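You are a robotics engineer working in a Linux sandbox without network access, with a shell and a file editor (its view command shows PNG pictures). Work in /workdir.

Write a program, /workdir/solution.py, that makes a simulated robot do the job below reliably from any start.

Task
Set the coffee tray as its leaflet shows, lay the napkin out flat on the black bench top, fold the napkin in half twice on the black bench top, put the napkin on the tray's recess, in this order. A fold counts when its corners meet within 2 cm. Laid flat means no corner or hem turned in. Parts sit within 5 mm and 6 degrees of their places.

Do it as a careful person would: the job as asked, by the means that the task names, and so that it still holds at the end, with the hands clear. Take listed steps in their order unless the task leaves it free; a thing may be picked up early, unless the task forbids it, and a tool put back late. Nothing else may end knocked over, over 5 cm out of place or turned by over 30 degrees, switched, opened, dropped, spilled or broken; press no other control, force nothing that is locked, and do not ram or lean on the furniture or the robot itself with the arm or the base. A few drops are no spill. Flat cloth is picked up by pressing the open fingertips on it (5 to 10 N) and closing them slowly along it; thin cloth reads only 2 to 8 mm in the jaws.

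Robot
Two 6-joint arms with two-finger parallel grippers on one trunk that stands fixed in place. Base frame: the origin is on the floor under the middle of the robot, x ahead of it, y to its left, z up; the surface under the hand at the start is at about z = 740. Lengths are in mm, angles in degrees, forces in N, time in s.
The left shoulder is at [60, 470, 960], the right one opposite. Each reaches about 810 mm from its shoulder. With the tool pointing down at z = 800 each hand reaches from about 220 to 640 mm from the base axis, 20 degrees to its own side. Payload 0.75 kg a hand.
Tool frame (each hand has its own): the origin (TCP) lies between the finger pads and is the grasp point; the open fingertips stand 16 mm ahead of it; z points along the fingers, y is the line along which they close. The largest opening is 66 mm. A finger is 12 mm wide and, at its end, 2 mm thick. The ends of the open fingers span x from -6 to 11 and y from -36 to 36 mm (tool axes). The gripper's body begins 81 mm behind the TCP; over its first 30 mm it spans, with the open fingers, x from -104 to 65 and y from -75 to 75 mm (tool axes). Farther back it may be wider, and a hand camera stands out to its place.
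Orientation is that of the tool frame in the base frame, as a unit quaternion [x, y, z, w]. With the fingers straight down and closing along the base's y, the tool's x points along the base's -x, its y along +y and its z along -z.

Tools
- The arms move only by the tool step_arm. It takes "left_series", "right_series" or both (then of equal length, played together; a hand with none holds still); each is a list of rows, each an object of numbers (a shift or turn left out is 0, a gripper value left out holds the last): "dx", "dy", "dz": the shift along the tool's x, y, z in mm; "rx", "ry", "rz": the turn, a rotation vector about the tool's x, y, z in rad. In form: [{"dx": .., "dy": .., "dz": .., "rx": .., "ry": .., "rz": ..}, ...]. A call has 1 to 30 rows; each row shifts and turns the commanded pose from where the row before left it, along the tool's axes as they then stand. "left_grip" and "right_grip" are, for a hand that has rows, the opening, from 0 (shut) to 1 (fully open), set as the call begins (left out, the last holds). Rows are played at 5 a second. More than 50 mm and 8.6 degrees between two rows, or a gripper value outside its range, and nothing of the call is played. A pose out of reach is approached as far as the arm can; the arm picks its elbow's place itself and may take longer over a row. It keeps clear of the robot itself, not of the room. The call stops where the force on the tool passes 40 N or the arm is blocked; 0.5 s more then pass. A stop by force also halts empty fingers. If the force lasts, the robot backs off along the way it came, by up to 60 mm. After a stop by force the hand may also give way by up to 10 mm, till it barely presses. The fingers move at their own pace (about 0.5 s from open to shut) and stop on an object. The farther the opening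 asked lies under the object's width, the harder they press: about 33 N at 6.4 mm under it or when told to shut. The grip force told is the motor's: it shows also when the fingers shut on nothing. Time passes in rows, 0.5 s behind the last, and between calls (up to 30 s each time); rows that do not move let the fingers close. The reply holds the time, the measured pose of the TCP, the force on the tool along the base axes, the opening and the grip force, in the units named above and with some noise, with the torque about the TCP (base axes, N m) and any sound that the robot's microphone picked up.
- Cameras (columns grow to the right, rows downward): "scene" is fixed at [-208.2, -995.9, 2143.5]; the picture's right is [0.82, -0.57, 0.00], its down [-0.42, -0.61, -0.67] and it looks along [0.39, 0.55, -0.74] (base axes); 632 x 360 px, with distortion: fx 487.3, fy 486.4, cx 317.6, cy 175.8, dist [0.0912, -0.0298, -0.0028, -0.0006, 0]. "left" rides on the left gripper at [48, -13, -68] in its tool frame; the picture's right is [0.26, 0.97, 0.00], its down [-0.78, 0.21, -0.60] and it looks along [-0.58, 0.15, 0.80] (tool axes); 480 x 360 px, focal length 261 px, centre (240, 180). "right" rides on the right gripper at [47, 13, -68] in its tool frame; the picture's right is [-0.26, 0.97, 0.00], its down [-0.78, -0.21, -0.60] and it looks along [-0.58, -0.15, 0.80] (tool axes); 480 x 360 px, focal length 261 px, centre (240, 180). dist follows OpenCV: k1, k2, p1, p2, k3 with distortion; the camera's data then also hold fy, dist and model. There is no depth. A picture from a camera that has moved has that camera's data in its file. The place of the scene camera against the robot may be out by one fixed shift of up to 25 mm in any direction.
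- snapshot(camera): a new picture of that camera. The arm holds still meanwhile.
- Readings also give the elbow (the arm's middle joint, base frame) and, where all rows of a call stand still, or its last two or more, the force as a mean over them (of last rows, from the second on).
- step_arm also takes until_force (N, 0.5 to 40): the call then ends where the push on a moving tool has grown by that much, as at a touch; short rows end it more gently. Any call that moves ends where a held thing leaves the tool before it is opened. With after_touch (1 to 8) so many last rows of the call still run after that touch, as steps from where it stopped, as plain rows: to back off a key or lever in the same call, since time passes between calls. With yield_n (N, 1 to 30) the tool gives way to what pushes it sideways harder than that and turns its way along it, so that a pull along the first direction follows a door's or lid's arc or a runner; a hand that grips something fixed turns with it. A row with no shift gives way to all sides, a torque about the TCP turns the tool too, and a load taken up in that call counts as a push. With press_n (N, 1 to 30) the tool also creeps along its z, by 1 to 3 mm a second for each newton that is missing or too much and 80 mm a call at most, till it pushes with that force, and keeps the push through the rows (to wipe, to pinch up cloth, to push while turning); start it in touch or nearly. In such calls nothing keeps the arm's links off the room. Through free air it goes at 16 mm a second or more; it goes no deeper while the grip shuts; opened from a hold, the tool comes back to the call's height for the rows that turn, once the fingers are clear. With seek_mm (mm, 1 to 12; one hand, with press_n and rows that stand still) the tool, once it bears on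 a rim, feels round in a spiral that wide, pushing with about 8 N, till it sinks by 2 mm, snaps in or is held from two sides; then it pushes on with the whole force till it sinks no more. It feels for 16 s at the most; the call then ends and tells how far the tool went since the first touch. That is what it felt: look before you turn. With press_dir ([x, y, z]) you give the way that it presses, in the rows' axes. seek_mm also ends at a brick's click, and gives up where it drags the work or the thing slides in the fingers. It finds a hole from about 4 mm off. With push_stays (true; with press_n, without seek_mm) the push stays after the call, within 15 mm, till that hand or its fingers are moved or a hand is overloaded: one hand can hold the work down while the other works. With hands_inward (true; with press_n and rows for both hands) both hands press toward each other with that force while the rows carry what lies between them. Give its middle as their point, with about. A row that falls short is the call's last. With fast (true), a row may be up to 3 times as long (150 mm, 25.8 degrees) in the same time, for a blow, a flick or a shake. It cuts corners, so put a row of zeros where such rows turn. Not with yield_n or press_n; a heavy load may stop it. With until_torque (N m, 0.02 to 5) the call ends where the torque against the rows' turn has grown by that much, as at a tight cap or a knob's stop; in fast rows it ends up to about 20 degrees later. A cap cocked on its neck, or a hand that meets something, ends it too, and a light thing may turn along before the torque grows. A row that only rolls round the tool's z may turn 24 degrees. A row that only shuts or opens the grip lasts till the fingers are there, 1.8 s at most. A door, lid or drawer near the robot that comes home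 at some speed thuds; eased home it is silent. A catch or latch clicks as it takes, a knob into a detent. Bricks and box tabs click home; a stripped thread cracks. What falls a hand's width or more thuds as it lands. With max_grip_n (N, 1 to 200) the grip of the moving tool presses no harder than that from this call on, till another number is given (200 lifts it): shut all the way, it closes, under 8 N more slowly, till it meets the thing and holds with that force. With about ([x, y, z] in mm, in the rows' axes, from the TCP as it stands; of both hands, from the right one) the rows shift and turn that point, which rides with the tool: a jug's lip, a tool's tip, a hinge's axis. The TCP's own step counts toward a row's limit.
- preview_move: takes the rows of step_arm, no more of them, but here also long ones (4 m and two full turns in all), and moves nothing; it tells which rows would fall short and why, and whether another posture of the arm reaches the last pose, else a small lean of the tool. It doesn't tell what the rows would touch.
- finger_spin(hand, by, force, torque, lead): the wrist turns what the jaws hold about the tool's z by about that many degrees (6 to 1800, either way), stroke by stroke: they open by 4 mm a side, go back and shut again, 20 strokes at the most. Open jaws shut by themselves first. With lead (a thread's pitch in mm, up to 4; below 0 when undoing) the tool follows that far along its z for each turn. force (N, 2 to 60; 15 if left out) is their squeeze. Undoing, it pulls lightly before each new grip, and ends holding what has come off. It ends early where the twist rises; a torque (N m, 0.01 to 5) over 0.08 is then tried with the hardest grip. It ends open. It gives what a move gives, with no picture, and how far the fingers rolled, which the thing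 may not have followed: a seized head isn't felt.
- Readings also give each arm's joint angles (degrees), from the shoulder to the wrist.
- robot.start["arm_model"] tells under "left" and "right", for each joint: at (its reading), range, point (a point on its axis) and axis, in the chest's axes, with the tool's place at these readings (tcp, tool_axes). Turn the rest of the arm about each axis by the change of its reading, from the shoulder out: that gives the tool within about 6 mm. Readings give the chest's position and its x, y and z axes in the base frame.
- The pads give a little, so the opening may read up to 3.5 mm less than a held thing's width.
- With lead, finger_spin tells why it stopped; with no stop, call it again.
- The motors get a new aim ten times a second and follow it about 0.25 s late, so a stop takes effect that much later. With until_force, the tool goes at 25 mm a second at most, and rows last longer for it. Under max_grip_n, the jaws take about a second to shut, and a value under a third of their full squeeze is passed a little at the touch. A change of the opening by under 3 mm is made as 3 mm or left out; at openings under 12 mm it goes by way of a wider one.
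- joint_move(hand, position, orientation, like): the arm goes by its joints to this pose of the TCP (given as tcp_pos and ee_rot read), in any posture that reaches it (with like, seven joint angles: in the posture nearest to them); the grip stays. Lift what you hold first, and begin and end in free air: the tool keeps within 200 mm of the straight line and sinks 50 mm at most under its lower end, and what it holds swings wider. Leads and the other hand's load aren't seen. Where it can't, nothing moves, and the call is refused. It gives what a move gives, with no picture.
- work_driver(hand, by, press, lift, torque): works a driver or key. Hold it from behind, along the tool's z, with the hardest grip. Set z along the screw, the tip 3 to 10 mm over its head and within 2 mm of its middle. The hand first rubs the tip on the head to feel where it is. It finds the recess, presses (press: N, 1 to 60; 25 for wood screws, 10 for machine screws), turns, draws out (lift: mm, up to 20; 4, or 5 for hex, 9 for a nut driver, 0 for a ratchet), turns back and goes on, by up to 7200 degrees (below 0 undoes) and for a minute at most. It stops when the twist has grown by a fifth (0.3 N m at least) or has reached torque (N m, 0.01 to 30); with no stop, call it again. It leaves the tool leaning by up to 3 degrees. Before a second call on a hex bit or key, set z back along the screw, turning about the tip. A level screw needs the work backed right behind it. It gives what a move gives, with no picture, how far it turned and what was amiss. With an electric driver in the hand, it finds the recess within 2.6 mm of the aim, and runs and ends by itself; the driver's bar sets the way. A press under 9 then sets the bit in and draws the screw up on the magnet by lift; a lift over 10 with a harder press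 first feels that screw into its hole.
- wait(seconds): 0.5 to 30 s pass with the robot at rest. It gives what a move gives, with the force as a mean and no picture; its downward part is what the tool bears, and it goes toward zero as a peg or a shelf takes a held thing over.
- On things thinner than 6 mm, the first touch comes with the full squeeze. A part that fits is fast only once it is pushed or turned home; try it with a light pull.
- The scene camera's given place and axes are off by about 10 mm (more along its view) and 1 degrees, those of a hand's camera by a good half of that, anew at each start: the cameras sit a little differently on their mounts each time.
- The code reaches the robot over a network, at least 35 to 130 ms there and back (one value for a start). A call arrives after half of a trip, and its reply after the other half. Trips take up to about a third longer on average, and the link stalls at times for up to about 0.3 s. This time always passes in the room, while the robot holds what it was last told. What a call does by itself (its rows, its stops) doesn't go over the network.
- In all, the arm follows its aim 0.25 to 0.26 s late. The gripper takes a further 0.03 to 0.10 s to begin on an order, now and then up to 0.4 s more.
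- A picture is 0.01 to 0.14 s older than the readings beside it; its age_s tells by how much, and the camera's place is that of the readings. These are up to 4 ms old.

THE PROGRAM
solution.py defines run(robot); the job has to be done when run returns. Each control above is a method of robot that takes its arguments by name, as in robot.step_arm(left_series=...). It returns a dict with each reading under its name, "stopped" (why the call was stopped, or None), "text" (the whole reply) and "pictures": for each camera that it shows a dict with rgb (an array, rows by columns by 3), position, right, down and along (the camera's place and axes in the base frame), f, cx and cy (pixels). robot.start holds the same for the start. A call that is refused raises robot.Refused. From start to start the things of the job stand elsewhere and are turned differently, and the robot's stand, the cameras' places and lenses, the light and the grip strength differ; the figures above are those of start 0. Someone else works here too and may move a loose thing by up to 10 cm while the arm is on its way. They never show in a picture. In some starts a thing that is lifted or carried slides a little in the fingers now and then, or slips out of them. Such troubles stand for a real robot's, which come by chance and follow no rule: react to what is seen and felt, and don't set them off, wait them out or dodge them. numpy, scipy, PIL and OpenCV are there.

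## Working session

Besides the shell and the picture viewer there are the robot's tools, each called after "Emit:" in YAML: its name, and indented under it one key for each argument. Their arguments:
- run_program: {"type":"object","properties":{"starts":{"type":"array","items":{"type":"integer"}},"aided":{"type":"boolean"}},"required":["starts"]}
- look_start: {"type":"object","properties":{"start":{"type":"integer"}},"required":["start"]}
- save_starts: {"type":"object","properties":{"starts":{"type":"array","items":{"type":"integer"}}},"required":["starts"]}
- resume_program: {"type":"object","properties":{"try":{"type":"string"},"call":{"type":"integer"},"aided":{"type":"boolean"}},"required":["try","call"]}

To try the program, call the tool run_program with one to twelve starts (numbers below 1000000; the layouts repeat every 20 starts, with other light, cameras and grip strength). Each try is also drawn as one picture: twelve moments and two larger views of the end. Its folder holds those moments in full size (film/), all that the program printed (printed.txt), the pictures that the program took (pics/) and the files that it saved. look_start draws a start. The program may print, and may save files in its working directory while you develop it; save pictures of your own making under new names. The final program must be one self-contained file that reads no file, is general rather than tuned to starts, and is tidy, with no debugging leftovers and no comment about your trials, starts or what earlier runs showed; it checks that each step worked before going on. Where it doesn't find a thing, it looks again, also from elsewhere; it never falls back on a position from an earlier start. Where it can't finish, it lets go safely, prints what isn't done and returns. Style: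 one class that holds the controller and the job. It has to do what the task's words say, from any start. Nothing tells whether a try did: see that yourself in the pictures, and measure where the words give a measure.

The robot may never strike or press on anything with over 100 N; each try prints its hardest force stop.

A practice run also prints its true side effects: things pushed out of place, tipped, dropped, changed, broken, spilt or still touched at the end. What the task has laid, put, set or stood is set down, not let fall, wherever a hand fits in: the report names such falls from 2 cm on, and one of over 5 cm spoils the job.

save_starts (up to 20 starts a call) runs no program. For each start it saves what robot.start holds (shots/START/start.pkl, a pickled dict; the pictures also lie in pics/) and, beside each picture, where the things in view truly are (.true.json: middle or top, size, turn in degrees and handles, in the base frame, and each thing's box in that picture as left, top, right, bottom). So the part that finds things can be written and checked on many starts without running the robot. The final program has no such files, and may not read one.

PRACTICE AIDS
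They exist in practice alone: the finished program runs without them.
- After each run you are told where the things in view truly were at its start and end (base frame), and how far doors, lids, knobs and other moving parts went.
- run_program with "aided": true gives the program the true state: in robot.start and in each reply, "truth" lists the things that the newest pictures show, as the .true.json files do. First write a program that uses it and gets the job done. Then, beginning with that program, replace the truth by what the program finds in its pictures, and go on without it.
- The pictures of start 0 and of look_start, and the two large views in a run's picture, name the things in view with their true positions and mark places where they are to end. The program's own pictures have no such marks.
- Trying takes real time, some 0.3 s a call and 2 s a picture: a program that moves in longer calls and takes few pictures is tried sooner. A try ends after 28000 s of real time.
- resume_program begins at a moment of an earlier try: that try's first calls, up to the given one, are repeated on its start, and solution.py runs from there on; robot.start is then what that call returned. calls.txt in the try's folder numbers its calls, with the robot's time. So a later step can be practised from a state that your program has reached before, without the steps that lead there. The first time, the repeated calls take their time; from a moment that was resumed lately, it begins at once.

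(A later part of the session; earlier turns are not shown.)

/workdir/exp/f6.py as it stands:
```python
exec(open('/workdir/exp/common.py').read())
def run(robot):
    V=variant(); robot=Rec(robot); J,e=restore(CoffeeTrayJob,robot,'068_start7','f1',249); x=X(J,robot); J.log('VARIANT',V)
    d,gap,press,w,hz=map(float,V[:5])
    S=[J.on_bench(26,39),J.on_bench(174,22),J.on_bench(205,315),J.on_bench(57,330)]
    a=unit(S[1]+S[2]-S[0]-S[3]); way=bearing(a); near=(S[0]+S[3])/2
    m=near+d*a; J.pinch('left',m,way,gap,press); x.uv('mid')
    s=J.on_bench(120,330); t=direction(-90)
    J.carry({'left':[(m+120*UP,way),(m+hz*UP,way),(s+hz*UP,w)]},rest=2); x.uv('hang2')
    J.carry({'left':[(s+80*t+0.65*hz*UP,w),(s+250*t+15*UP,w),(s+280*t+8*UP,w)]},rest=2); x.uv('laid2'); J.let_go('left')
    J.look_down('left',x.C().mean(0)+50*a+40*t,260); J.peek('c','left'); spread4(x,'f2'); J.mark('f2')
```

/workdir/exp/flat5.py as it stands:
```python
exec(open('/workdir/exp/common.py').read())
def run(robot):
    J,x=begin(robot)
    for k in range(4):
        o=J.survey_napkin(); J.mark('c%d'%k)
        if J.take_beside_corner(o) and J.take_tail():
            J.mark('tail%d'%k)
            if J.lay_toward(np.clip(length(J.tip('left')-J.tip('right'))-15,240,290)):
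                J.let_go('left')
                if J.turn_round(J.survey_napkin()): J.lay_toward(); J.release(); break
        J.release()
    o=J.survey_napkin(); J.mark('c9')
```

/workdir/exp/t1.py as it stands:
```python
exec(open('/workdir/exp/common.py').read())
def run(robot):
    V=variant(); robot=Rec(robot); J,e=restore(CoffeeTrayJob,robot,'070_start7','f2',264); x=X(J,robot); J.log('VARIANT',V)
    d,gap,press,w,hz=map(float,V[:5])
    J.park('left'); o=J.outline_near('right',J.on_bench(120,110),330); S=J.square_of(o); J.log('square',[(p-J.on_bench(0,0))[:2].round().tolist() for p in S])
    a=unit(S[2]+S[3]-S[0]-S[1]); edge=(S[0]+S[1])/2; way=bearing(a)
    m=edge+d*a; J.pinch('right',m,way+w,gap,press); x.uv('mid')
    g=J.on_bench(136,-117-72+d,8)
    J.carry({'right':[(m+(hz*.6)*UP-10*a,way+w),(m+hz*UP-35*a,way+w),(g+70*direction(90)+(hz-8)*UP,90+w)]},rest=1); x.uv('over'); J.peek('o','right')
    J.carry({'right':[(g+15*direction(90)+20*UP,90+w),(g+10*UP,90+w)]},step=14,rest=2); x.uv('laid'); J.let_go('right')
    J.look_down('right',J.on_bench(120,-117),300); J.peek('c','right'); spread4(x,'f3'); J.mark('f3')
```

```bash
cd /workdir && wc -l src/*.py exp/common.py exp/f6.py exp/t1.py exp/flat5.py && cat src/00_head.py src/05_helpers.py
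```

```text
    80 src/00_head.py
    90 src/05_helpers.py
   240 src/10_arm.py
   113 src/20_camera.py
   236 src/30_tray.py
    73 src/40_room.py
   189 src/42_parts_see.py
   291 src/45_parts_move.py
    78 src/50_napkin.py
   130 src/60_cloth.py
   196 src/65_spread.py
    68 src/70_fold.py
    40 src/80_dev.py
   133 exp/common.py
    11 exp/f6.py
    11 exp/t1.py
    12 exp/flat5.py
  1991 total
"""Sets the coffee tray, then spreads the napkin, folds it twice and lays it in the tray's recess.

Lengths are in mm and angles in degrees.  Poses are (position, rotation matrix) in the base frame.
The tray doubles as a calibration target: every picture of it refines a model of each arm's errors.
"""
import itertools
from types import SimpleNamespace as Record

import cv2
import numpy as np
from scipy import ndimage
from scipy.spatial.transform import Rotation

UP = np.array([0.0, 0.0, 1.0])
SIDE = {"left": -1, "right": 1}
OTHER = {"left": "right", "right": "left"}

# Arm: link lengths, joint limits kept a little inside the true ones, and the joints' softness.
UPPER_ARM, ELBOW_OFFSET, FOREARM, HAND = 300.0, 60.0, 300.0, 200.0
JOINT_LOW = np.array([-100.0, -60.0, 27.0, -150.0, 12.0, -168.0])
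JOINT_HIGH = np.array([100.0, 70.5, 160.0, 150.0, 120.0, 168.0])
COMPLIANCE = np.array([1.0, 0.19, 0.21, 3.0, 1.2, 3.0])  # degrees per N m
STAND_X = 256.0  # how near a low gripper's body may come to the robot's stand
FREE_FORCE = 2.0  # the upward force that friction makes a hand read on its way down

# Gripper, in the tool frame; a finger's y counts outward from half the opening.
OPENING = 66.0
GRIP = 20.0  # squeeze on the parts, N
TIP = np.array([2.5, 0.0, 16.5])
FINGER_SECTIONS = ((17.0, -2.0, 8.0, 0.0, 2.5), (-36.0, -24.0, 27.0, 4.0, 26.0), (-70.0, -22.0, 22.0, 4.0, 27.0))
BODY_BOXES = (((-23, -76, -99), (21, 76, -75)), ((15, -26, -96), (68, 26, -66)), ((-118, -23, -138), (-20, 23, -95)),
              ((-40, -32, -230), (32, 32, -95)))

# Spread of the arm errors: joint offsets, base shift, base lean, camera shift, camera turn.
ERROR_SPREAD = np.array([0.7, 0.7, 1.0, 2.5, 2.0, 2.0, 5, 5, 3, 0.35, 0.35, 5, 5, 5, 0.8, 0.8, 0.8])
ERRORS = {"left": np.arange(17), "right": np.arange(17, 34)}
TRAY_POSE = np.arange(34, 37)

# Tray, in its own frame: u points from the recess to the seats, v to the left.
BENCH_Z, RECESS_Z, PLATE_Z, RIM_Z = 740.0, 748.0, 755.0, 758.0
TRAY_HALF = np.array([172.0, 115.0])
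PLATE_U, RECESS_U = 26.0, -69.0
SEATS = {"glass": (132.5, 72.8, 21.1), "dish": (132.5, 0.0, 25.6), "pumpkin": (132.5, -72.8, 23.1),
         "pot": (61.7, 72.8, 25.4), "jug": (61.7, 0.0, 19.6), "saucer": (61.7, -72.8, 27.4)}

# The parts in the leaflet's order.
#   rim: height, then the radii of the edges seen there; bulge: half height of a rounded body; skirt: a disc's thickness
#   hue: log(R/G), log(G/B) and log brightness against the bench; patch: the radii between which that colour shows
#   grip: width, fingertips' height and pad depth of the hold; lug: reach and radius of a handle or spout
#   on: the part that carries it; foot: the height of its foot when set; yaw and period: its turn when set
PARTS = {name: Record(**{"bulge": 0.0, "skirt": 0.0, "lug": None, "on": None, "foot": RECESS_Z, "yaw": None, "period": 360.0, **spec})
         for name, spec in dict(
    glass=dict(radius=23.0, height=72.0, rim=(72.0, 21.3, 23.1), hue=(0.0, 0.0, 0.1), patch=(0, 20), grip=(45, 51, 9)),
    dish=dict(radius=24.5, height=12.0, rim=(11.5, 22.0, 24.8), hue=(0.23, 0.8, 0.4), patch=(0, 22), grip=(49, 5.5, 3)),
    candle=dict(radius=19.0, height=22.0, rim=(22.0, 19.1), hue=(0.02, 0.08, 1.1), patch=(0, 18), grip=(38, 11, 5),
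                on="dish", foot=752.0),
    pumpkin=dict(radius=25.5, height=46.0, rim=(19.0, 25.0), hue=(0.55, 0.85, 0.45), patch=(6, 22), grip=(49, 13, 6),
                 bulge=21.0, yaw=0.0, period=36.0),
    pot=dict(radius=25.0, height=38.0, rim=(38.0, 22.0, 24.8), hue=(0.42, 0.1, 0.2), patch=(22.5, 25), grip=(49, 19, 9)),
    lid=dict(radius=26.0, height=26.0, rim=(12.0, 26.0), hue=(0.15, 0.24, 0.65), patch=(0, 24), grip=(17, 16, 4),
             skirt=4.0, on="pot", foot=779.0),
    jug=dict(radius=20.5, height=52.0, rim=(52.0, 15.0, 18.3), hue=(0.02, 0.08, 1.0), patch=(15, 18), grip=(36.5, 36, 12),
             lug=(18.0, 6.0), yaw=90.0),
    saucer=dict(radius=29.0, height=16.0, rim=(16.0, 29.1), hue=(0.02, 0.08, 1.0), patch=(0, 28), grip=(57, 9, 4)),
    cup=dict(radius=26.5, height=50.0, rim=(50.0, 23.8, 26.7), hue=(-0.22, 0.14, 0.2), patch=(24, 26.5), grip=(53, 31, 9),
             lug=(35.0, 9.0), yaw=-90.0, on="saucer", foot=753.0),
).items()}

HEADINGS, TILTS = np.arange(-180.0, 180.0, 6.0), np.arange(-42.0, 52.0, 3.0)  # the holds that are tried

# The bench in the frame of the tray as first seen: where parts may stand and where the napkin has room (each as near
# right and far left corner), the wall, the two leaning leaflets (foot, end, side) and the next table's things.
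PARTS_AREA = np.array([[-215.0, -312.0], [350.0, 115.0]])
BENCH_FREE = np.array([[-205.0, 117.0], [222.0, 500.0]])
WALL_U = 378.0
LEAFLETS = ((218.0, 90.0, 1), (170.0, -308.0, -1))
CLUTTER_V, CLUTTER_Z = -335.0, 772.0

NAPKIN = 296.0  # side
ONE_LAYER = 2.2  # the most that the jaws read on a pleat of one layer

def turn(axis, degrees):
    """Rotation matrix about the x, y or z axis."""
    c, s = np.cos(np.radians(degrees)), np.sin(np.radians(degrees))
    if axis == "x":
        return np.array([[1, 0, 0], [0, c, -s], [0, s, c]])
    if axis == "y":
        return np.array([[c, 0, s], [0, 1, 0], [-s, 0, c]])
    return np.array([[c, -s, 0], [s, c, 0], [0, 0, 1]])


def spin(vector):
    """Rotation matrix of a rotation vector in degrees."""
    return cv2.Rodrigues(np.radians(np.asarray(vector, float)))[0]


def spin_vector(matrix):
    return np.degrees(Rotation.from_matrix(matrix).as_rotvec())


def tool_axes(heading, tilt=0.0):
    """Tool orientation whose camera looks toward `heading`; a positive tilt leans the fingers that way."""
    return turn("z", heading) @ turn("y", 180.0 - tilt)


def wrap(degrees, period=360.0):
    return (degrees + period / 2) % period - period / 2


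def bearing(vector):
    return np.degrees(np.arctan2(vector[1], vector[0]))


def direction(degrees):
    """Level unit vector (or vectors) at the given bearing."""
    a = np.radians(degrees)
    return np.stack([np.cos(a), np.sin(a), np.zeros_like(a)], -1)


def length(vectors):
    return np.linalg.norm(vectors, axis=-1)


def unit(vectors):
    return vectors / np.maximum(length(vectors), 1e-9)[..., None]


def at_height(point, z):
    return np.array([point[0], point[1], z], float)


def at_height_all(points, z):
    return points * [1, 1, 0] + z * UP


def box_corners(low, high):
    return np.array(np.meshgrid(*zip(low, high), indexing="ij"), float).reshape(3, -1).T


def sample(image, pixels, outside=0.0):
    """Bilinear samples of an image at an array of (column, row) positions."""
    flat = np.clip(pixels, -1e4, 1e4).reshape(-1, pixels.shape[-2], 2).astype(np.float32)
    values = cv2.remap(image, flat, None, cv2.INTER_LINEAR, borderValue=(outside,) * 4)
    return values.reshape(pixels.shape[:-1] + image.shape[2:])


class CoffeeTrayJob:
    """Controller of the two arms, and the job that it does."""

    class Trouble(Exception):
        """A step that cannot be finished."""

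    def __init__(self, robot):
        self.robot = robot
        self.reading, self.gap, self.command, self.mount = {}, {}, {}, {}
        self.note(robot.start)
        for hand in SIDE:
            position, axes = self.command[hand] = self.reading[hand]
            eye, eye_axes = self.given_pose(robot.start["pictures"][hand])
            self.mount[hand] = axes.T @ (eye - position), axes.T @ eye_axes
        self.estimate = np.zeros(37)
        self.sightings = []
        self.trace = [] #DEV
        self.covariance = np.eye(34) #DEV
        self.parts, self.heading, self.twist, self.skins = {}, {}, {}, {}
        self.slant = dict.fromkeys(SIDE, 0)
        self.done = []
        self.friction = {hand: np.zeros((2, 6)) for hand in SIDE}
        self.adrift = set()
```

```bash
cd /workdir && cat src/10_arm.py src/20_camera.py
```

```text
    # ---------------------------------------------------------------- kinematics

    @staticmethod
    def shoulder(hand):
        return np.array([60.0, -470.0 * SIDE[hand], 960.0])

    def forward(self, hand, q):
        """Tool pose of the ideal arm."""
        side = SIDE[hand]
        axes = turn("z", side * q[0]) @ turn("y", q[1])
        position = self.shoulder(hand) + axes @ [ELBOW_OFFSET, 0.0, UPPER_ARM]
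        axes = axes @ turn("y", q[2])
        position = position + FOREARM * axes[:, 2]
        axes = axes @ turn("z", side * q[3]) @ turn("y", q[4]) @ turn("z", side * q[5])
        return position + HAND * axes[:, 2], axes

    def inverse(self, hand, position, axes):
        """Joint angles of the ideal arm, elbow up; a pose out of reach gives the stretched arm."""
        side, upper = SIDE[hand], np.hypot(ELBOW_OFFSET, UPPER_ARM)
        wrist = position - HAND * axes[:, 2] - self.shoulder(hand)
        bend = np.arccos(np.clip((wrist @ wrist - upper ** 2 - FOREARM ** 2) / (2 * upper * FOREARM), -1, 1))
        crook = np.arctan2(ELBOW_OFFSET, UPPER_ARM)
        lean = np.arctan2(np.hypot(*wrist[:2]), wrist[2])
        lean -= np.arctan2(FOREARM * np.sin(bend), upper + FOREARM * np.cos(bend))
        swing = np.arctan2(wrist[1], wrist[0])
        m = (turn("z", np.degrees(swing)) @ turn("y", np.degrees(lean + bend))).T @ axes
        return np.degrees([side * swing, lean - crook, bend + crook, side * np.arctan2(m[1, 2], m[0, 2]),
                           np.arccos(np.clip(m[2, 2], -1, 1)), side * np.arctan2(m[2, 1], -m[2, 0])])

    def true_pose(self, hand, q, errors=None):
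        """Where the tool really is when the joints read q."""
        errors = self.estimate[ERRORS[hand]] if errors is None else errors
        position, axes = self.forward(hand, q + errors[:6])
        lean, base = spin([errors[9], errors[10], 0.0]), self.shoulder(hand)
        return base + errors[6:9] + lean @ (position - base), lean @ axes

    def joints_for(self, hand, position, axes):
        """The joint readings at which the tool really has this pose."""
        errors = self.estimate[ERRORS[hand]]
        lean, base = spin([errors[9], errors[10], 0.0]), self.shoulder(hand)
        return self.inverse(hand, base + lean.T @ (position - base - errors[6:9]), lean.T @ axes) - errors[:6]

    def reaches(self, hand, position, axes, margin=0.0):
        """Whether the joints allow this pose, with the gripper clear of the robot's stand."""
        q = self.joints_for(hand, position, axes)
        x, _, z = self.forward(hand, q)[0] - 100 * axes[:, 2]
        clear = z > 1000 or x > STAND_X - 0.45 * max(z - 857, 0)
        return bool(clear and np.all(q > JOINT_LOW + margin) and np.all(q < JOINT_HIGH - margin))

    def joints(self, hand):
        return self.inverse(hand, *self.reading[hand])

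    def pose(self, hand):
        return self.true_pose(hand, self.joints(hand))

    def camera_on_tool(self, hand, errors=None):
        errors = self.estimate[ERRORS[hand]] if errors is None else errors
        return self.mount[hand][0] + errors[11:14], spin(errors[14:17]) @ self.mount[hand][1]

    # ---------------------------------------------------------------- motion

    def note(self, reply):
        for hand in SIDE:
            axes = Rotation.from_quat(reply[hand + "_ee_rot"]).as_matrix()
            self.reading[hand] = np.array(reply[hand + "_tcp_pos"], float), axes
            self.gap[hand] = reply[hand + "_finger_gap"]
        self.reply = reply

    def dead_band(self, hand, q):
        """Middle and half width of the range in which a joint's command may lie off its angle at rest."""
        upper, fore, tool = np.sin(np.radians([q[1] + 11.3, q[1] + q[2], q[1] + q[2] + q[4]]))
        weight = 6.2 * upper + 3.6 * fore + 0.65 * tool + 0.12  # rough torque at the shoulder, N m
        low, high = self.friction[hand]
        half = np.array([0.1, 0.45 + 0.05 * weight, 0.3, 0.15, 0.2, 0.2])
        return (np.array([0.0, -0.1 - 0.15 * weight, -0.25, 0.0, 0.0, 0.0]) + (high + low) / 2,
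                np.maximum(half + (high - low) / 2, 0.4 * half))

    def play(self, aims, gap=None, step=48.0, **options):
        """Sends each hand in `aims` through its commanded joint angles; tells whether no stop came."""
        rows, poses = {hand: [] for hand in aims}, {hand: [self.command[hand]] for hand in aims}
        for postures in zip(*aims.values()):
            moves = []
            for hand, q in zip(aims, postures):
                (position, axes), (goal, goal_axes) = poses[hand][-1], self.forward(hand, q)
                moves.append((goal - position, spin_vector(axes.T @ goal_axes)))
            count = int(max(max(1, np.ceil(length(a) / step), np.ceil(length(b) / 8.4)) for a, b in moves))
            for hand, (shift, rotation) in zip(aims, moves):
                for _ in range(count):
                    position, axes = poses[hand][-1]
                    values = np.r_[axes.T @ shift, np.radians(rotation)] / count
                    rows[hand].append(dict(zip(("dx", "dy", "dz", "rx", "ry", "rz"), values.tolist())))
                    poses[hand].append((position + shift / count, axes @ spin(rotation / count)))
        if gap is not None:
            options.update({hand + "_grip": float(np.clip(gap / OPENING, 0, 1)) for hand in aims})
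        for first in range(0, max(map(len, rows.values())), 30):
            series = {hand + "_series": rows[hand][first:first + 30] for hand in aims}
            self.note(self.robot.step_arm(**series, **options))
            if self.reply["stopped"] or any("out of reach" in key for key in self.reply):
                self.command.update({hand: self.reading[hand] for hand in aims})
                self.adrift.update(aims)
                self.log("STOPPED", self.reply["stopped"], [v for k, v in self.reply.items() if "out of reach" in k]) #DEV
                return False
            self.command.update({hand: poses[hand][:first + 31][-1] for hand in aims})
        return True

    def give(self, hand, q, force):
        """Angles by which the soft joints must be led for the fingertips to exert this force."""
        poses = [self.forward(hand, q + 0.01 * e) for e in np.vstack([np.zeros(6), np.eye(6)])]
        tips = np.array([position + axes @ TIP for position, axes in poses])
        return COMPLIANCE * ((tips[1:] - tips[0]) @ force) / np.radians(0.01) / 1000

    def follow(self, paths, rest=0, **options):
        """Moves each hand through the joint angles of its path, leading each joint by its friction.

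        `rest` more rows let the arm come to a stand, and the friction is learnt from where it does.
        """
        aims, ways = {hand: [] for hand in paths}, {}
        for hand, path in paths.items():
            if hand in self.adrift and self.tip(hand)[2] > RIM_Z + 60:
                self.synchronise(hand)
            first = before = self.joints(hand)
            middle, half = self.dead_band(hand, before)
            drag = np.clip((self.inverse(hand, *self.command[hand]) - before - middle) / half, -1, 1)
            for q in path + path[-1:] * rest:
                middle, half = self.dead_band(hand, q)
                drag = np.clip(drag + (q - before) / 0.12, -1, 1)
                aims[hand].append(q + middle + half * drag)
                before = q
            ways[hand] = np.where((before - first) * drag > 1.0, np.trunc(drag), 0)
        if not self.play(aims, **options):
            return False
        for hand, way in ways.items():
            if rest and hand not in self.adrift and self.tip(hand)[2] > BENCH_Z + 10:
                short = np.clip(paths[hand][-1] - self.joints(hand), -0.6, 0.6)
                self.friction[hand] += 0.3 * short * np.array([way < 0, way > 0])
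        return True

    def bear_down(self, hand, force, floor, tries=5):
        """Leads the fingertips down until they press with this force; `floor` is where they should touch."""
        felt = self.reply[hand + "_ft_force"][2] - FREE_FORCE
        for _ in range(tries):
            q, (position, axes) = self.joints(hand), self.pose(hand)
            air = np.clip(self.tip(hand)[2] - floor, 0, 8) if felt < 2.5 else 0.0
            lead = self.joints_for(hand, position - air * UP, axes) - q + self.give(hand, q, (felt - force) * UP)
            aim = self.inverse(hand, *self.command[hand]) + lead
            if not self.play({hand: [aim, aim, aim]}):
                return False
            felt = self.reply.get(hand + "_mean force", self.reply[hand + "_ft_force"])[2] - FREE_FORCE
            if felt > force - 1.5:
                return True
        return False

    def straight(self, hand, start, goal, step):
        """Joint angles along the straight line between two tool poses."""
        rotation = spin_vector(start[1].T @ goal[1])
        count = int(max(1, np.ceil(length(goal[0] - start[0]) / step), np.ceil(length(rotation) / 7.0)))
        return [self.joints_for(hand, start[0] + (goal[0] - start[0]) * t, start[1] @ spin(rotation * t))
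                for t in np.arange(1, count + 1) / count]

    def sweep(self, hand, start, goal, step=38.0):
        """Joint angles evenly spaced between two postures."""
        ways = [self.forward(hand, start + (goal - start) * t) for t in np.linspace(0, 1, 5)]
        travel = sum(length(b[0] - a[0]) for a, b in zip(ways, ways[1:]))
        turning = sum(length(spin_vector(a[1].T @ b[1])) for a, b in zip(ways, ways[1:]))
        count = int(max(1, np.ceil(travel / step), np.ceil(turning / 7.2)))
        return [start + (goal - start) * t for t in np.arange(1, count + 1) / count]

    def line_to(self, hand, position, axes=None, step=25.0, **options):
        start = self.pose(hand)
        goal = np.asarray(position, float), start[1] if axes is None else axes
        return self.follow({hand: self.straight(hand, start, goal, step)}, **options)

    def swing_to(self, hand, position, axes, **options):
        """Takes an empty hand to a pose by its joints, arching over what stands in the way."""
        start, goal = self.joints(hand), self.joints_for(hand, np.asarray(position, float), axes)
        path = self.sweep(hand, start, goal)
        share = np.arange(1, len(path) + 1) / len(path)

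        def room(q):
            pose = self.true_pose(hand, q)
            return min(self.clearance(*pose, OPENING), self.room_beside(hand, *pose))

        least = min(25.0, room(start) - 2, room(goal) - 2)
        for arch in range(0, 31, 5):
            raised = list(path - np.outer(np.sqrt(4 * share * (1 - share)), [0, arch, 0, 0, 0, 0]))
            if all(room(q) > least for q in raised):
                break
        if arch: self.log("arch", hand, arch, round(least)) #DEV
        return self.follow({hand: raised}, **options)

    def set_gap(self, hand, gap, **options):
        return self.play({hand: [self.inverse(hand, *self.command[hand])]}, gap=gap, **options)

    def synchronise(self, hand):
        """Makes the commanded pose known, by commanding it outright where the arm stands."""
        q = self.joints(hand)
        position, axes = self.forward(hand, q + self.dead_band(hand, q)[0])
        try:
            self.note(self.robot.joint_move(hand=hand, position=position.tolist(), like=np.insert(q, 2, 0).tolist(),
                                            orientation=Rotation.from_matrix(axes).as_quat().tolist()))
            self.command[hand] = self.reading[hand] if self.reply["stopped"] else (position, axes)
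            self.adrift.discard(hand)
        except self.robot.Refused:
            pass

    def settle(self, hand, position, axes, point=np.zeros(3), within=(0.8, 1.5, 1.0), tries=6):
        """Works a point of the tool onto its place against the joints' friction.

        `within` holds the level distance, the height and the angle that may remain.
        """
        scale, boldness, step = np.repeat(within, (2, 1, 3)), np.full(6, 0.7), np.zeros(6)

        def miss(q):
            now, now_axes = self.true_pose(hand, q)
            return np.r_[now + now_axes @ point - position - axes @ point, spin_vector(now_axes @ axes.T)] / scale

        for attempt in range(tries + 1):
            q = self.joints(hand)
            left = miss(q)
            self.trace.append(left * scale) #DEV
            if max(length(left[:2]), abs(left[2]), length(left[3:])) < 1:
                return True
            slopes = np.array([miss(q + 0.01 * e) - left for e in np.eye(6)]).T / 0.01
            before, step = step, -np.linalg.solve(slopes.T @ slopes + np.diag([1, 8, 3, 1, 1, 1]), slopes.T @ left)
            boldness[step * before < -0.01] *= 0.6
            aim = self.inverse(hand, *self.command[hand])
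            middle, half = self.dead_band(hand, q)
            slack = np.maximum(half - np.sign(step) * (aim - q - middle), 0) * (np.abs(step) > 0.25 * half)
            if attempt == tries or not self.play({hand: [aim + step + boldness * np.sign(step) * slack] * 4}):
                return False

    def park(self, hand):
        position = np.array([270.0, -440.0 * SIDE[hand], 1020.0])
        if length(self.pose(hand)[0] - position) > 40:
            self.swing_to(hand, position, tool_axes(0))

    def use(self, hand):
        """Gives one hand the whole bench."""
        self.park(OTHER[hand])

    # ---------------------------------------------------------------- pictures

    @staticmethod
    def given_pose(picture):
        axes = np.stack([picture["right"], picture["down"], picture["along"]], 1)
        return np.array(picture["position"], float), Rotation.from_matrix(axes).as_matrix()

    def make_view(self, camera, picture):
        eye, axes = self.given_pose(picture)
        rgb = cv2.GaussianBlur(np.asarray(picture["rgb"], np.float32), (0, 0), 0.7)
        view = Record(camera=camera, rgb=rgb, eye=eye, axes=axes, dist=picture.get("dist"),
                      focal=np.array([picture["f"], picture.get("fy", picture["f"])]),
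                      centre=np.array([picture["cx"], picture["cy"]]) - 0.5,
                      free=np.ones(rgb.shape[:2], np.float32))
        if camera in SIDE:
            tool = axes @ self.mount[camera][1].T
            view.q, view.gap = self.inverse(camera, eye - tool @ self.mount[camera][0], tool), self.gap[camera]
            self.place_view(view)
        return view

    def snap(self, camera):
        return self.make_view(camera, self.robot.snapshot(camera=camera)["pictures"][camera])

    def camera_pose(self, hand, q, errors):
        position, axes = self.true_pose(hand, q, errors)
        eye, eye_axes = self.camera_on_tool(hand, errors)
        return position + axes @ eye, axes @ eye_axes

    def place_view(self, view):
        """Brings a hand camera's pose, and the mask of what its fingers leave free, up to the calibration."""
        view.tool = self.true_pose(view.camera, view.q)
        view.eye, view.axes = self.camera_pose(view.camera, view.q, self.estimate[ERRORS[view.camera]])
        view.free = np.ones(view.rgb.shape[:2], np.float32)
        for piece in self.finger_pieces(view.gap):
            self.blank(view, view.free, view.tool[0] + piece @ view.tool[1].T)

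    @staticmethod
    def project(view, points, pose=None):
        """Pixels of points; those behind the camera land far outside the picture."""
        eye, axes = pose or (view.eye, view.axes)
        local = (points - eye) @ axes
        xy = local[..., :2] / np.maximum(local[..., 2:], 1e-3)
        if view.dist is not None:
            k1, k2, p1, p2, k3 = view.dist
            x, y = xy[..., 0], xy[..., 1]
            r2 = np.minimum(x * x + y * y, 1.0)
            radial = 1 + r2 * (k1 + r2 * (k2 + r2 * k3))
            xy = np.stack([x * radial + 2 * p1 * x * y + p2 * (r2 + 2 * x * x),
                           y * radial + 2 * p2 * x * y + p1 * (r2 + 2 * y * y)], -1)
        return xy * view.focal + view.centre

    def blank(self, view, mask, points, grow=3):
        """Clears the convex outline of these points in a mask."""
        points = points[(points - view.eye) @ view.axes[:, 2] > 4]
        if len(points) > 2:
            hull = cv2.convexHull(np.clip(self.project(view, points), -5000, 5000).round().astype(np.int32))
            cv2.fillConvexPoly(mask, hull, 0)
            if grow:
                cv2.polylines(mask, [hull], True, 0, 2 * grow)

    def from_above(self, view, image, grid, outside=0.0):
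        """An image resampled at a grid of points in the room."""
        return sample(image, self.project(view, grid), outside)

    @staticmethod
    def level_grid(low, high, z, pitch):
        """Points of a level rectangle; the first index runs along x, the second along y."""
        x, y = np.meshgrid(np.arange(low[0], high[0], pitch), np.arange(low[1], high[1], pitch), indexing="ij")
        return np.stack([x, y, np.full(x.shape, z)], -1)

    def across(self, view, points, tangents, outward, pose):
        """Pixels of points on an edge, and the edge's outward normals in the picture."""
        pixels = self.project(view, points, pose)
        along = unit(self.project(view, points + 0.1 * tangents, pose) - pixels)
        normals = along[:, ::-1] * [-1, 1]
        side = np.sum((self.project(view, points + 0.1 * outward, pose) - pixels) * normals, 1)
        return pixels, normals * np.where(side < 0, -1, 1)[:, None]

    @staticmethod
    def profiles(image, free, pixels, normals, reach):
        """Slopes of an image per pixel along lines across an edge, the offsets, and where they are seen."""
        offsets = np.arange(-np.ceil(reach) - 1, np.ceil(reach) + 1.1, 0.5)
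        lines = pixels[:, None] + offsets[:, None] * normals[:, None]
        return np.gradient(sample(image, lines), 0.5, axis=1), offsets, sample(free, lines) > 0.99

    @staticmethod
    def peaks(response, offsets, seen, least):
        """Offset of the strongest response on each line, and whether it is a clear one."""
        response = np.where(ndimage.minimum_filter1d(seen, 3, axis=1, mode="constant"), response, -np.inf)
        best = np.clip(response.argmax(1), 1, len(offsets) - 2)
        a, b, c = (np.maximum(response[np.arange(len(best)), best + k], -1e3) for k in (-1, 0, 1))
        found = (b > least) & (a > -1e3) & (c > -1e3) & seen[:, len(offsets) // 2]
        return offsets[best] + 0.5 * np.clip(0.5 * (a - c) / np.minimum(a - 2 * b + c, -1e-6), -0.5, 0.5), found

    def aim(self, hand, target, distance, axes):
        """Tool position at which the hand's camera looks at a target from this distance."""
        eye, eye_axes = self.camera_on_tool(hand)
        return target - axes @ (eye + distance * eye_axes[:, 2])

    def look_down(self, hand, target, distance, heading=None, least_tilt=-24):
        """Takes a picture of a place from as steeply above it as the arm allows, with a heading near the given one."""
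        outward = bearing(target - self.shoulder(hand))
        aside = 0.0 if heading is None else wrap(heading - outward)
        for share, tilt in itertools.product((1.0, 0.7, 0.4, 0.0), range(least_tilt, 45, 4)):
            axes = tool_axes(outward + share * aside, tilt)
            position = self.aim(hand, target, distance, axes)
            position[2] = max(position[2], BENCH_Z + 125)
            if self.reaches(hand, position, axes, 5) and min(self.clearance(position, axes, OPENING),
                                                             self.room_beside(hand, position, axes)) > 25:
                self.swing_to(hand, position, axes, gap=OPENING, rest=3)
                self.heading[hand] = outward + share * aside
                return self.snap(hand)
        return self.look_down(hand, target + 0.1 * at_height([400.0, 0.0] - target[:2], 0), distance + 15, heading, least_tilt)
```

```bash
cd /workdir && cat src/50_napkin.py src/60_cloth.py
```

```text
    # ---------------------------------------------------------------- seeing the napkin

    def on_bench(self, u, v, height=0.0):
        """A point over the bench, counted from the near right corner of its free part."""
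        return self.on_tray([BENCH_FREE[0, 0] + u, BENCH_FREE[0, 1] + v, BENCH_Z + height], self.bench)

    def napkin_view(self, view):
        """Takes the other hand and all that stands on the tray out of a picture's mask."""
        view.free = self.tray_free(view)
        other = OTHER[view.camera]
        position, axes = self.pose(other)
        for piece in self.finger_pieces(self.gap[other]) + [box_corners(*box) for box in BODY_BOXES]:
            self.blank(view, view.free, position + piece @ axes.T)
        return view

    def orange(self, view):
        """How much more orange than the bench each pixel of a picture is; against the tray's oak it takes more."""
        red, green, blue = np.moveaxis(view.rgb + 8, -1, 0)
        beside = view.free.copy()
        self.blank(view, beside, self.on_tray(box_corners([*-TRAY_HALF, BENCH_Z], [*TRAY_HALF, RIM_Z])))
        tint = np.log(red / blue)
        grey = np.clip(np.percentile(np.append(tint[beside > 0], 0.0), 15) + 0.05, -0.2, 0.15)
        return np.where(beside > 0, 0.55 * (tint - grey), np.log(red / green) - 0.4 * grey - 0.3).astype(np.float32)

    def napkin_outline(self, views, reach_over=90.0, pitch=1.0):
        """Where the napkin covers the bench: its outline, running anticlockwise, and which of it is in sight."""
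        grid = self.on_tray(self.level_grid(BENCH_FREE[0] - [40, reach_over], BENCH_FREE[1] + [0, 40], BENCH_Z + 1, pitch), self.bench)
        orange = np.full(grid.shape[:2], np.inf)
        self.mosaic = np.zeros(grid.shape) #DEV
        for view in views:
            seen, tint = self.from_above(view, view.free, grid) > 0.99, self.from_above(view, self.orange(view), grid)
            self.mosaic = np.where((seen & (tint < orange + 0.1))[..., None], self.from_above(view, view.rgb, grid), self.mosaic) #DEV
            orange = np.where(seen, np.minimum(orange, tint), orange)
        seen = np.isfinite(orange)
        cloth = ndimage.binary_opening(seen & (orange > 0.22), iterations=1)
        contours = cv2.findContours(cloth.astype(np.uint8), cv2.RETR_EXTERNAL, cv2.CHAIN_APPROX_NONE)[0]
        contour = max(contours, key=cv2.contourArea, default=None)
        self.picture = np.dstack([cloth, seen, np.clip(np.where(seen, orange, 0), 0, 1)]) * 255.0, grid #DEV
        if contour is None or cv2.contourArea(contour) * pitch ** 2 < 300:
            return None
        columns, rows = contour[:, 0].T
        points = ndimage.gaussian_filter1d(grid[rows, columns], 1.5, axis=0, mode="wrap")
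        sighted = ndimage.binary_erosion(seen, iterations=3)[rows, columns]
        run = np.r_[0.0, np.cumsum(length(np.roll(points, -1, 0) - points))]
        even = np.arange(0, run[-1], 1.0)
        points = np.stack([np.interp(even, run[:-1], column) for column in points.T], 1)
        sighted = np.interp(even, run[:-1], sighted) > 0.99
        area = np.cross(points, np.roll(points, -1, 0))[:, 2].sum() / 2
        order = slice(None, None, 1 if area > 0 else -1)
        return Record(points=points[order], sighted=sighted[order], area=abs(area))

    @staticmethod
    def napkin_corners(outline, reach=45):
        """The outline's corners, each with its tip, angle, inward direction and the straight runs beside it."""
        points, count = outline.points, len(outline.points)
        before, after = (unit(np.roll(points, k, 0) - points) for k in (20, -20))
        bend = np.degrees(np.arctan2(np.cross(after, before)[:, 2], np.sum(before * after, 1))) % 360
        corners = []
        for index in np.flatnonzero((bend == ndimage.minimum_filter1d(bend, 31, mode="wrap")) & (bend < 140)):
            if not outline.sighted[(index + np.arange(-25, 26)) % count].all():
                continue
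            sides, runs = [], []
            for way in (1, -1):
                side = points[(index + way * np.arange(5, min(300, count // 2))) % count]
                near = side[:reach - 5]
                along = np.linalg.svd(near - near.mean(0), full_matrices=False)[2][0]
                along *= np.sign(along @ (near[-1] - near[0]))
                astray = length(np.cross(side - near.mean(0), along)) > 4.0 + 0.07 * np.arange(len(side))
                sides.append((near.mean(0), along))
                runs.append(5 + int(astray.argmax() if astray.any() else len(side)))
            (a, along_a), (b, along_b) = sides
            angle = np.degrees(np.arccos(np.clip(along_a @ along_b, -1, 1)))
            meet = a + along_a * np.cross(b - a, along_b)[2] / max(np.cross(along_a, along_b)[2], 0.1)
            tip = meet if length(meet - points[index]) < 6 else points[index]
            corners.append(Record(tip=at_height(tip, BENCH_Z), angle=angle, inward=unit(along_a + along_b), runs=runs,
                                  sides=(along_a, along_b), blunt=length(meet - points[index]), index=index))
        return corners

    # ---------------------------------------------------------------- handling cloth

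    def tip(self, hand):
        position, axes = self.pose(hand)
        return position + axes @ TIP

    def leaning(self, hand, tip, heading):
        """Tool pose with the fingertips at or near `tip`, leaning no more than the reach and the hand's slant ask for."""
        least = self.slant[hand]
        outward = heading if least else bearing(tip - self.shoulder(hand))
        roll = np.clip(outward - heading, -162, 162)
        for short in np.arange(0.0, 300.0, 5.0):
            near = tip - short * direction(outward)
            for lean in sorted(np.arange(least or -40.0, 95.0), key=abs) if short == 0 else np.arange(20.0, 95.0, 3.0):
                axes = tool_axes(outward, lean) @ turn("z", roll)
                q = self.joints_for(hand, near - axes @ TIP, axes)
                if q[1] < JOINT_HIGH[1] - 3 and 32 < q[2] < 150 and 16 < q[4] < 112:
                    if lean < 20 or self.clearance(near - axes @ TIP, axes, 0) > 10:
                        return near - axes @ TIP, axes
                    break
        return tip - axes @ TIP, axes

    def steady(self, paths):
        """Smooths joint paths over a hanging cloth's period, so that they do not set it swinging."""
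        weights = np.convolve(np.full(5, 0.2), np.full(4, 0.25))
        padded = {hand: np.array([self.joints(hand)] * 7 + path + path[-1:] * 7) for hand, path in paths.items()}
        return {hand: list(np.stack([np.convolve(q, weights, "valid") for q in path.T], 1)) for hand, path in padded.items()}

    def carry(self, ways, step=26.0, **options):
        """Leads one hand or both along waypoints, each a point and the bearing in which the held cloth leaves it."""
        marks = {}
        for hand, way in ways.items():
            rows = [np.r_[self.tip(hand), self.heading[hand]]]
            for point, inward in way:
                heading = rows[-1][3] + wrap(inward + self.twist[hand] - rows[-1][3])
                roll = heading - bearing(point - self.shoulder(hand))
                rows.append(np.r_[point, heading - 360 * np.sign(roll) * (abs(roll) > 205)])
            marks[hand] = np.array(rows)
        moves = np.array([np.diff(m, axis=0) for m in marks.values()])
        counts = np.maximum(length(moves[..., :3]) / step, np.abs(moves[..., 3]) / 7.0).max(0)
        times = np.concatenate([k + np.arange(1, n + 1) / n for k, n in enumerate(np.ceil(counts + 1e-6))])
        paths = {}
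        for hand, m in marks.items():
            samples = np.stack([np.interp(times, np.arange(len(m)), column) for column in m.T], 1)
            first = self.pose(hand)[1]
            rest = spin_vector(self.leaning(hand, m[0, :3], m[0, 3])[1].T @ first)
            paths[hand] = []
            for t, row in zip(times, samples):
                position, axes = self.leaning(hand, row[:3], row[3])
                tip, axes = position + axes @ TIP, axes @ spin(rest * max(0.0, 1 - t))
                paths[hand].append(self.joints_for(hand, tip - axes @ TIP, axes))
            self.heading[hand] = m[-1, 3]
        return self.follow(self.steady(paths), **options)

    def lead(self, ways, step=20.0, **options):
        """Leads one hand or both in step through waypoints, each given as (fingertips' place, tool orientation)."""
        paths, now = {hand: [] for hand in ways}, {hand: (self.tip(hand), self.pose(hand)[1]) for hand in ways}
        for marks in zip(*ways.values()):
            moves = {hand: (tip - now[hand][0], spin_vector(axes @ now[hand][1].T)) for hand, (tip, axes) in zip(ways, marks)}
            count = int(max(max(length(shift) / step, length(rotation) / 5) for shift, rotation in moves.values())) + 1
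            for (hand, (shift, rotation)), k in itertools.product(moves.items(), np.arange(1, count + 1) / count):
                axes = spin(k * rotation) @ now[hand][1]
                paths[hand].append(self.joints_for(hand, now[hand][0] + k * shift - axes @ TIP, axes))
            now = dict(zip(ways, marks))
        return self.follow(self.steady(paths), **options)

    def pinch_pose(self, hand, point, line):
        """Heading and tool orientation, with level jaws, that reach a point on the bench; nearly along `line`."""
        outward = bearing(point - self.shoulder(hand))
        best = None
        for change in sorted(range(-90, 91, 6), key=abs):
            way = outward + wrap(line + change - outward, 180)
            for tilt in sorted(range(self.slant[hand] or -45, 52, 3), key=abs):
                axes = tool_axes(way, tilt)
                if all(self.reaches(hand, point + [0, 0, z] - axes @ TIP, axes, 3) for z in (0, 30)):
                    cost = abs(tilt) + 0.5 * abs(change)
                    if best is not None and cost >= best[0]:
                        break
                    if self.clearance(point - axes @ TIP, axes, 46) > 5 and self.room_beside(hand, point - axes @ TIP, axes) > 15:
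                        best = cost, way, axes
        return best and best[1:]

    def hover(self, hand, point, axes, gap, height=12.0):
        """Brings the fingertips down to just over a point on the bench."""
        at = point - axes @ TIP
        if length((self.tip(hand) - point)[:2]) > 60 or length(spin_vector(self.pose(hand)[1].T @ axes)) > 25:
            self.swing_to(hand, at + 50 * UP - 30 * axes[:, 2], axes, gap=gap)
        self.line_to(hand, at + (height + 14) * UP, axes, gap=gap)
        self.line_to(hand, at + (height + 1) * UP, axes, step=8, rest=2)
        self.settle(hand, at + height * UP, axes, TIP, within=(2.0, max(1.0, height / 3), 1.0), tries=4)

    def touch_down(self, hand, point, axes, gap, force):
        """Presses the fingertips on a point of the cloth."""
        self.hover(hand, point, axes, gap)
        self.line_to(hand, point + 3 * UP - axes @ TIP, axes, step=5)
        return self.bear_down(hand, force, point[2] + 2)

    def slide(self, hand, shift, force=0.0, step=10.0, **options):
        """Moves the fingertips level by `shift`, bearing down with the given force."""
        start = self.pose(hand)
        path = self.straight(hand, start, (start[0] + shift, start[1]), step)
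        return self.follow({hand: [q + self.give(hand, q, -force * UP) for q in path]}, **options)

    def pinch(self, hand, point, inward, gap=36.0, press=6.0):
        """Presses the open fingertips on the cloth and closes them slowly; tells whether they hold it.

        The pleat that they raise runs along the bearing `inward`.
        """
        pose = self.pinch_pose(hand, point, inward)
        if pose is None:
            return False
        self.heading[hand], axes = pose
        self.twist[hand] = wrap(pose[0] - inward)
        self.touch_down(hand, point, axes, gap, press)
        say = lambda tag: self.log(tag, hand, self.gap[hand], self.tip(hand) - point, self.reply[hand + "_ft_force"], round(inward), round(self.heading[hand]), round(np.degrees(np.arccos(-axes[2, 2])))) #DEV
        say("press") #DEV
        self.set_gap(hand, 0, max_grip_n=7)
        self.set_gap(hand, 0, max_grip_n=200)
        say("firm") #DEV
        return self.holds_cloth(hand)

    def holds_cloth(self, hand):
        return 0.7 < self.gap[hand] < 15

    def let_go(self, hand, gap=36.0):
        """Opens the fingers and draws them off the cloth."""
        self.set_gap(hand, gap)
        position, axes = self.pose(hand)
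        self.line_to(hand, position + [0, 0, 50] - 30 * axes[:, 2])
```

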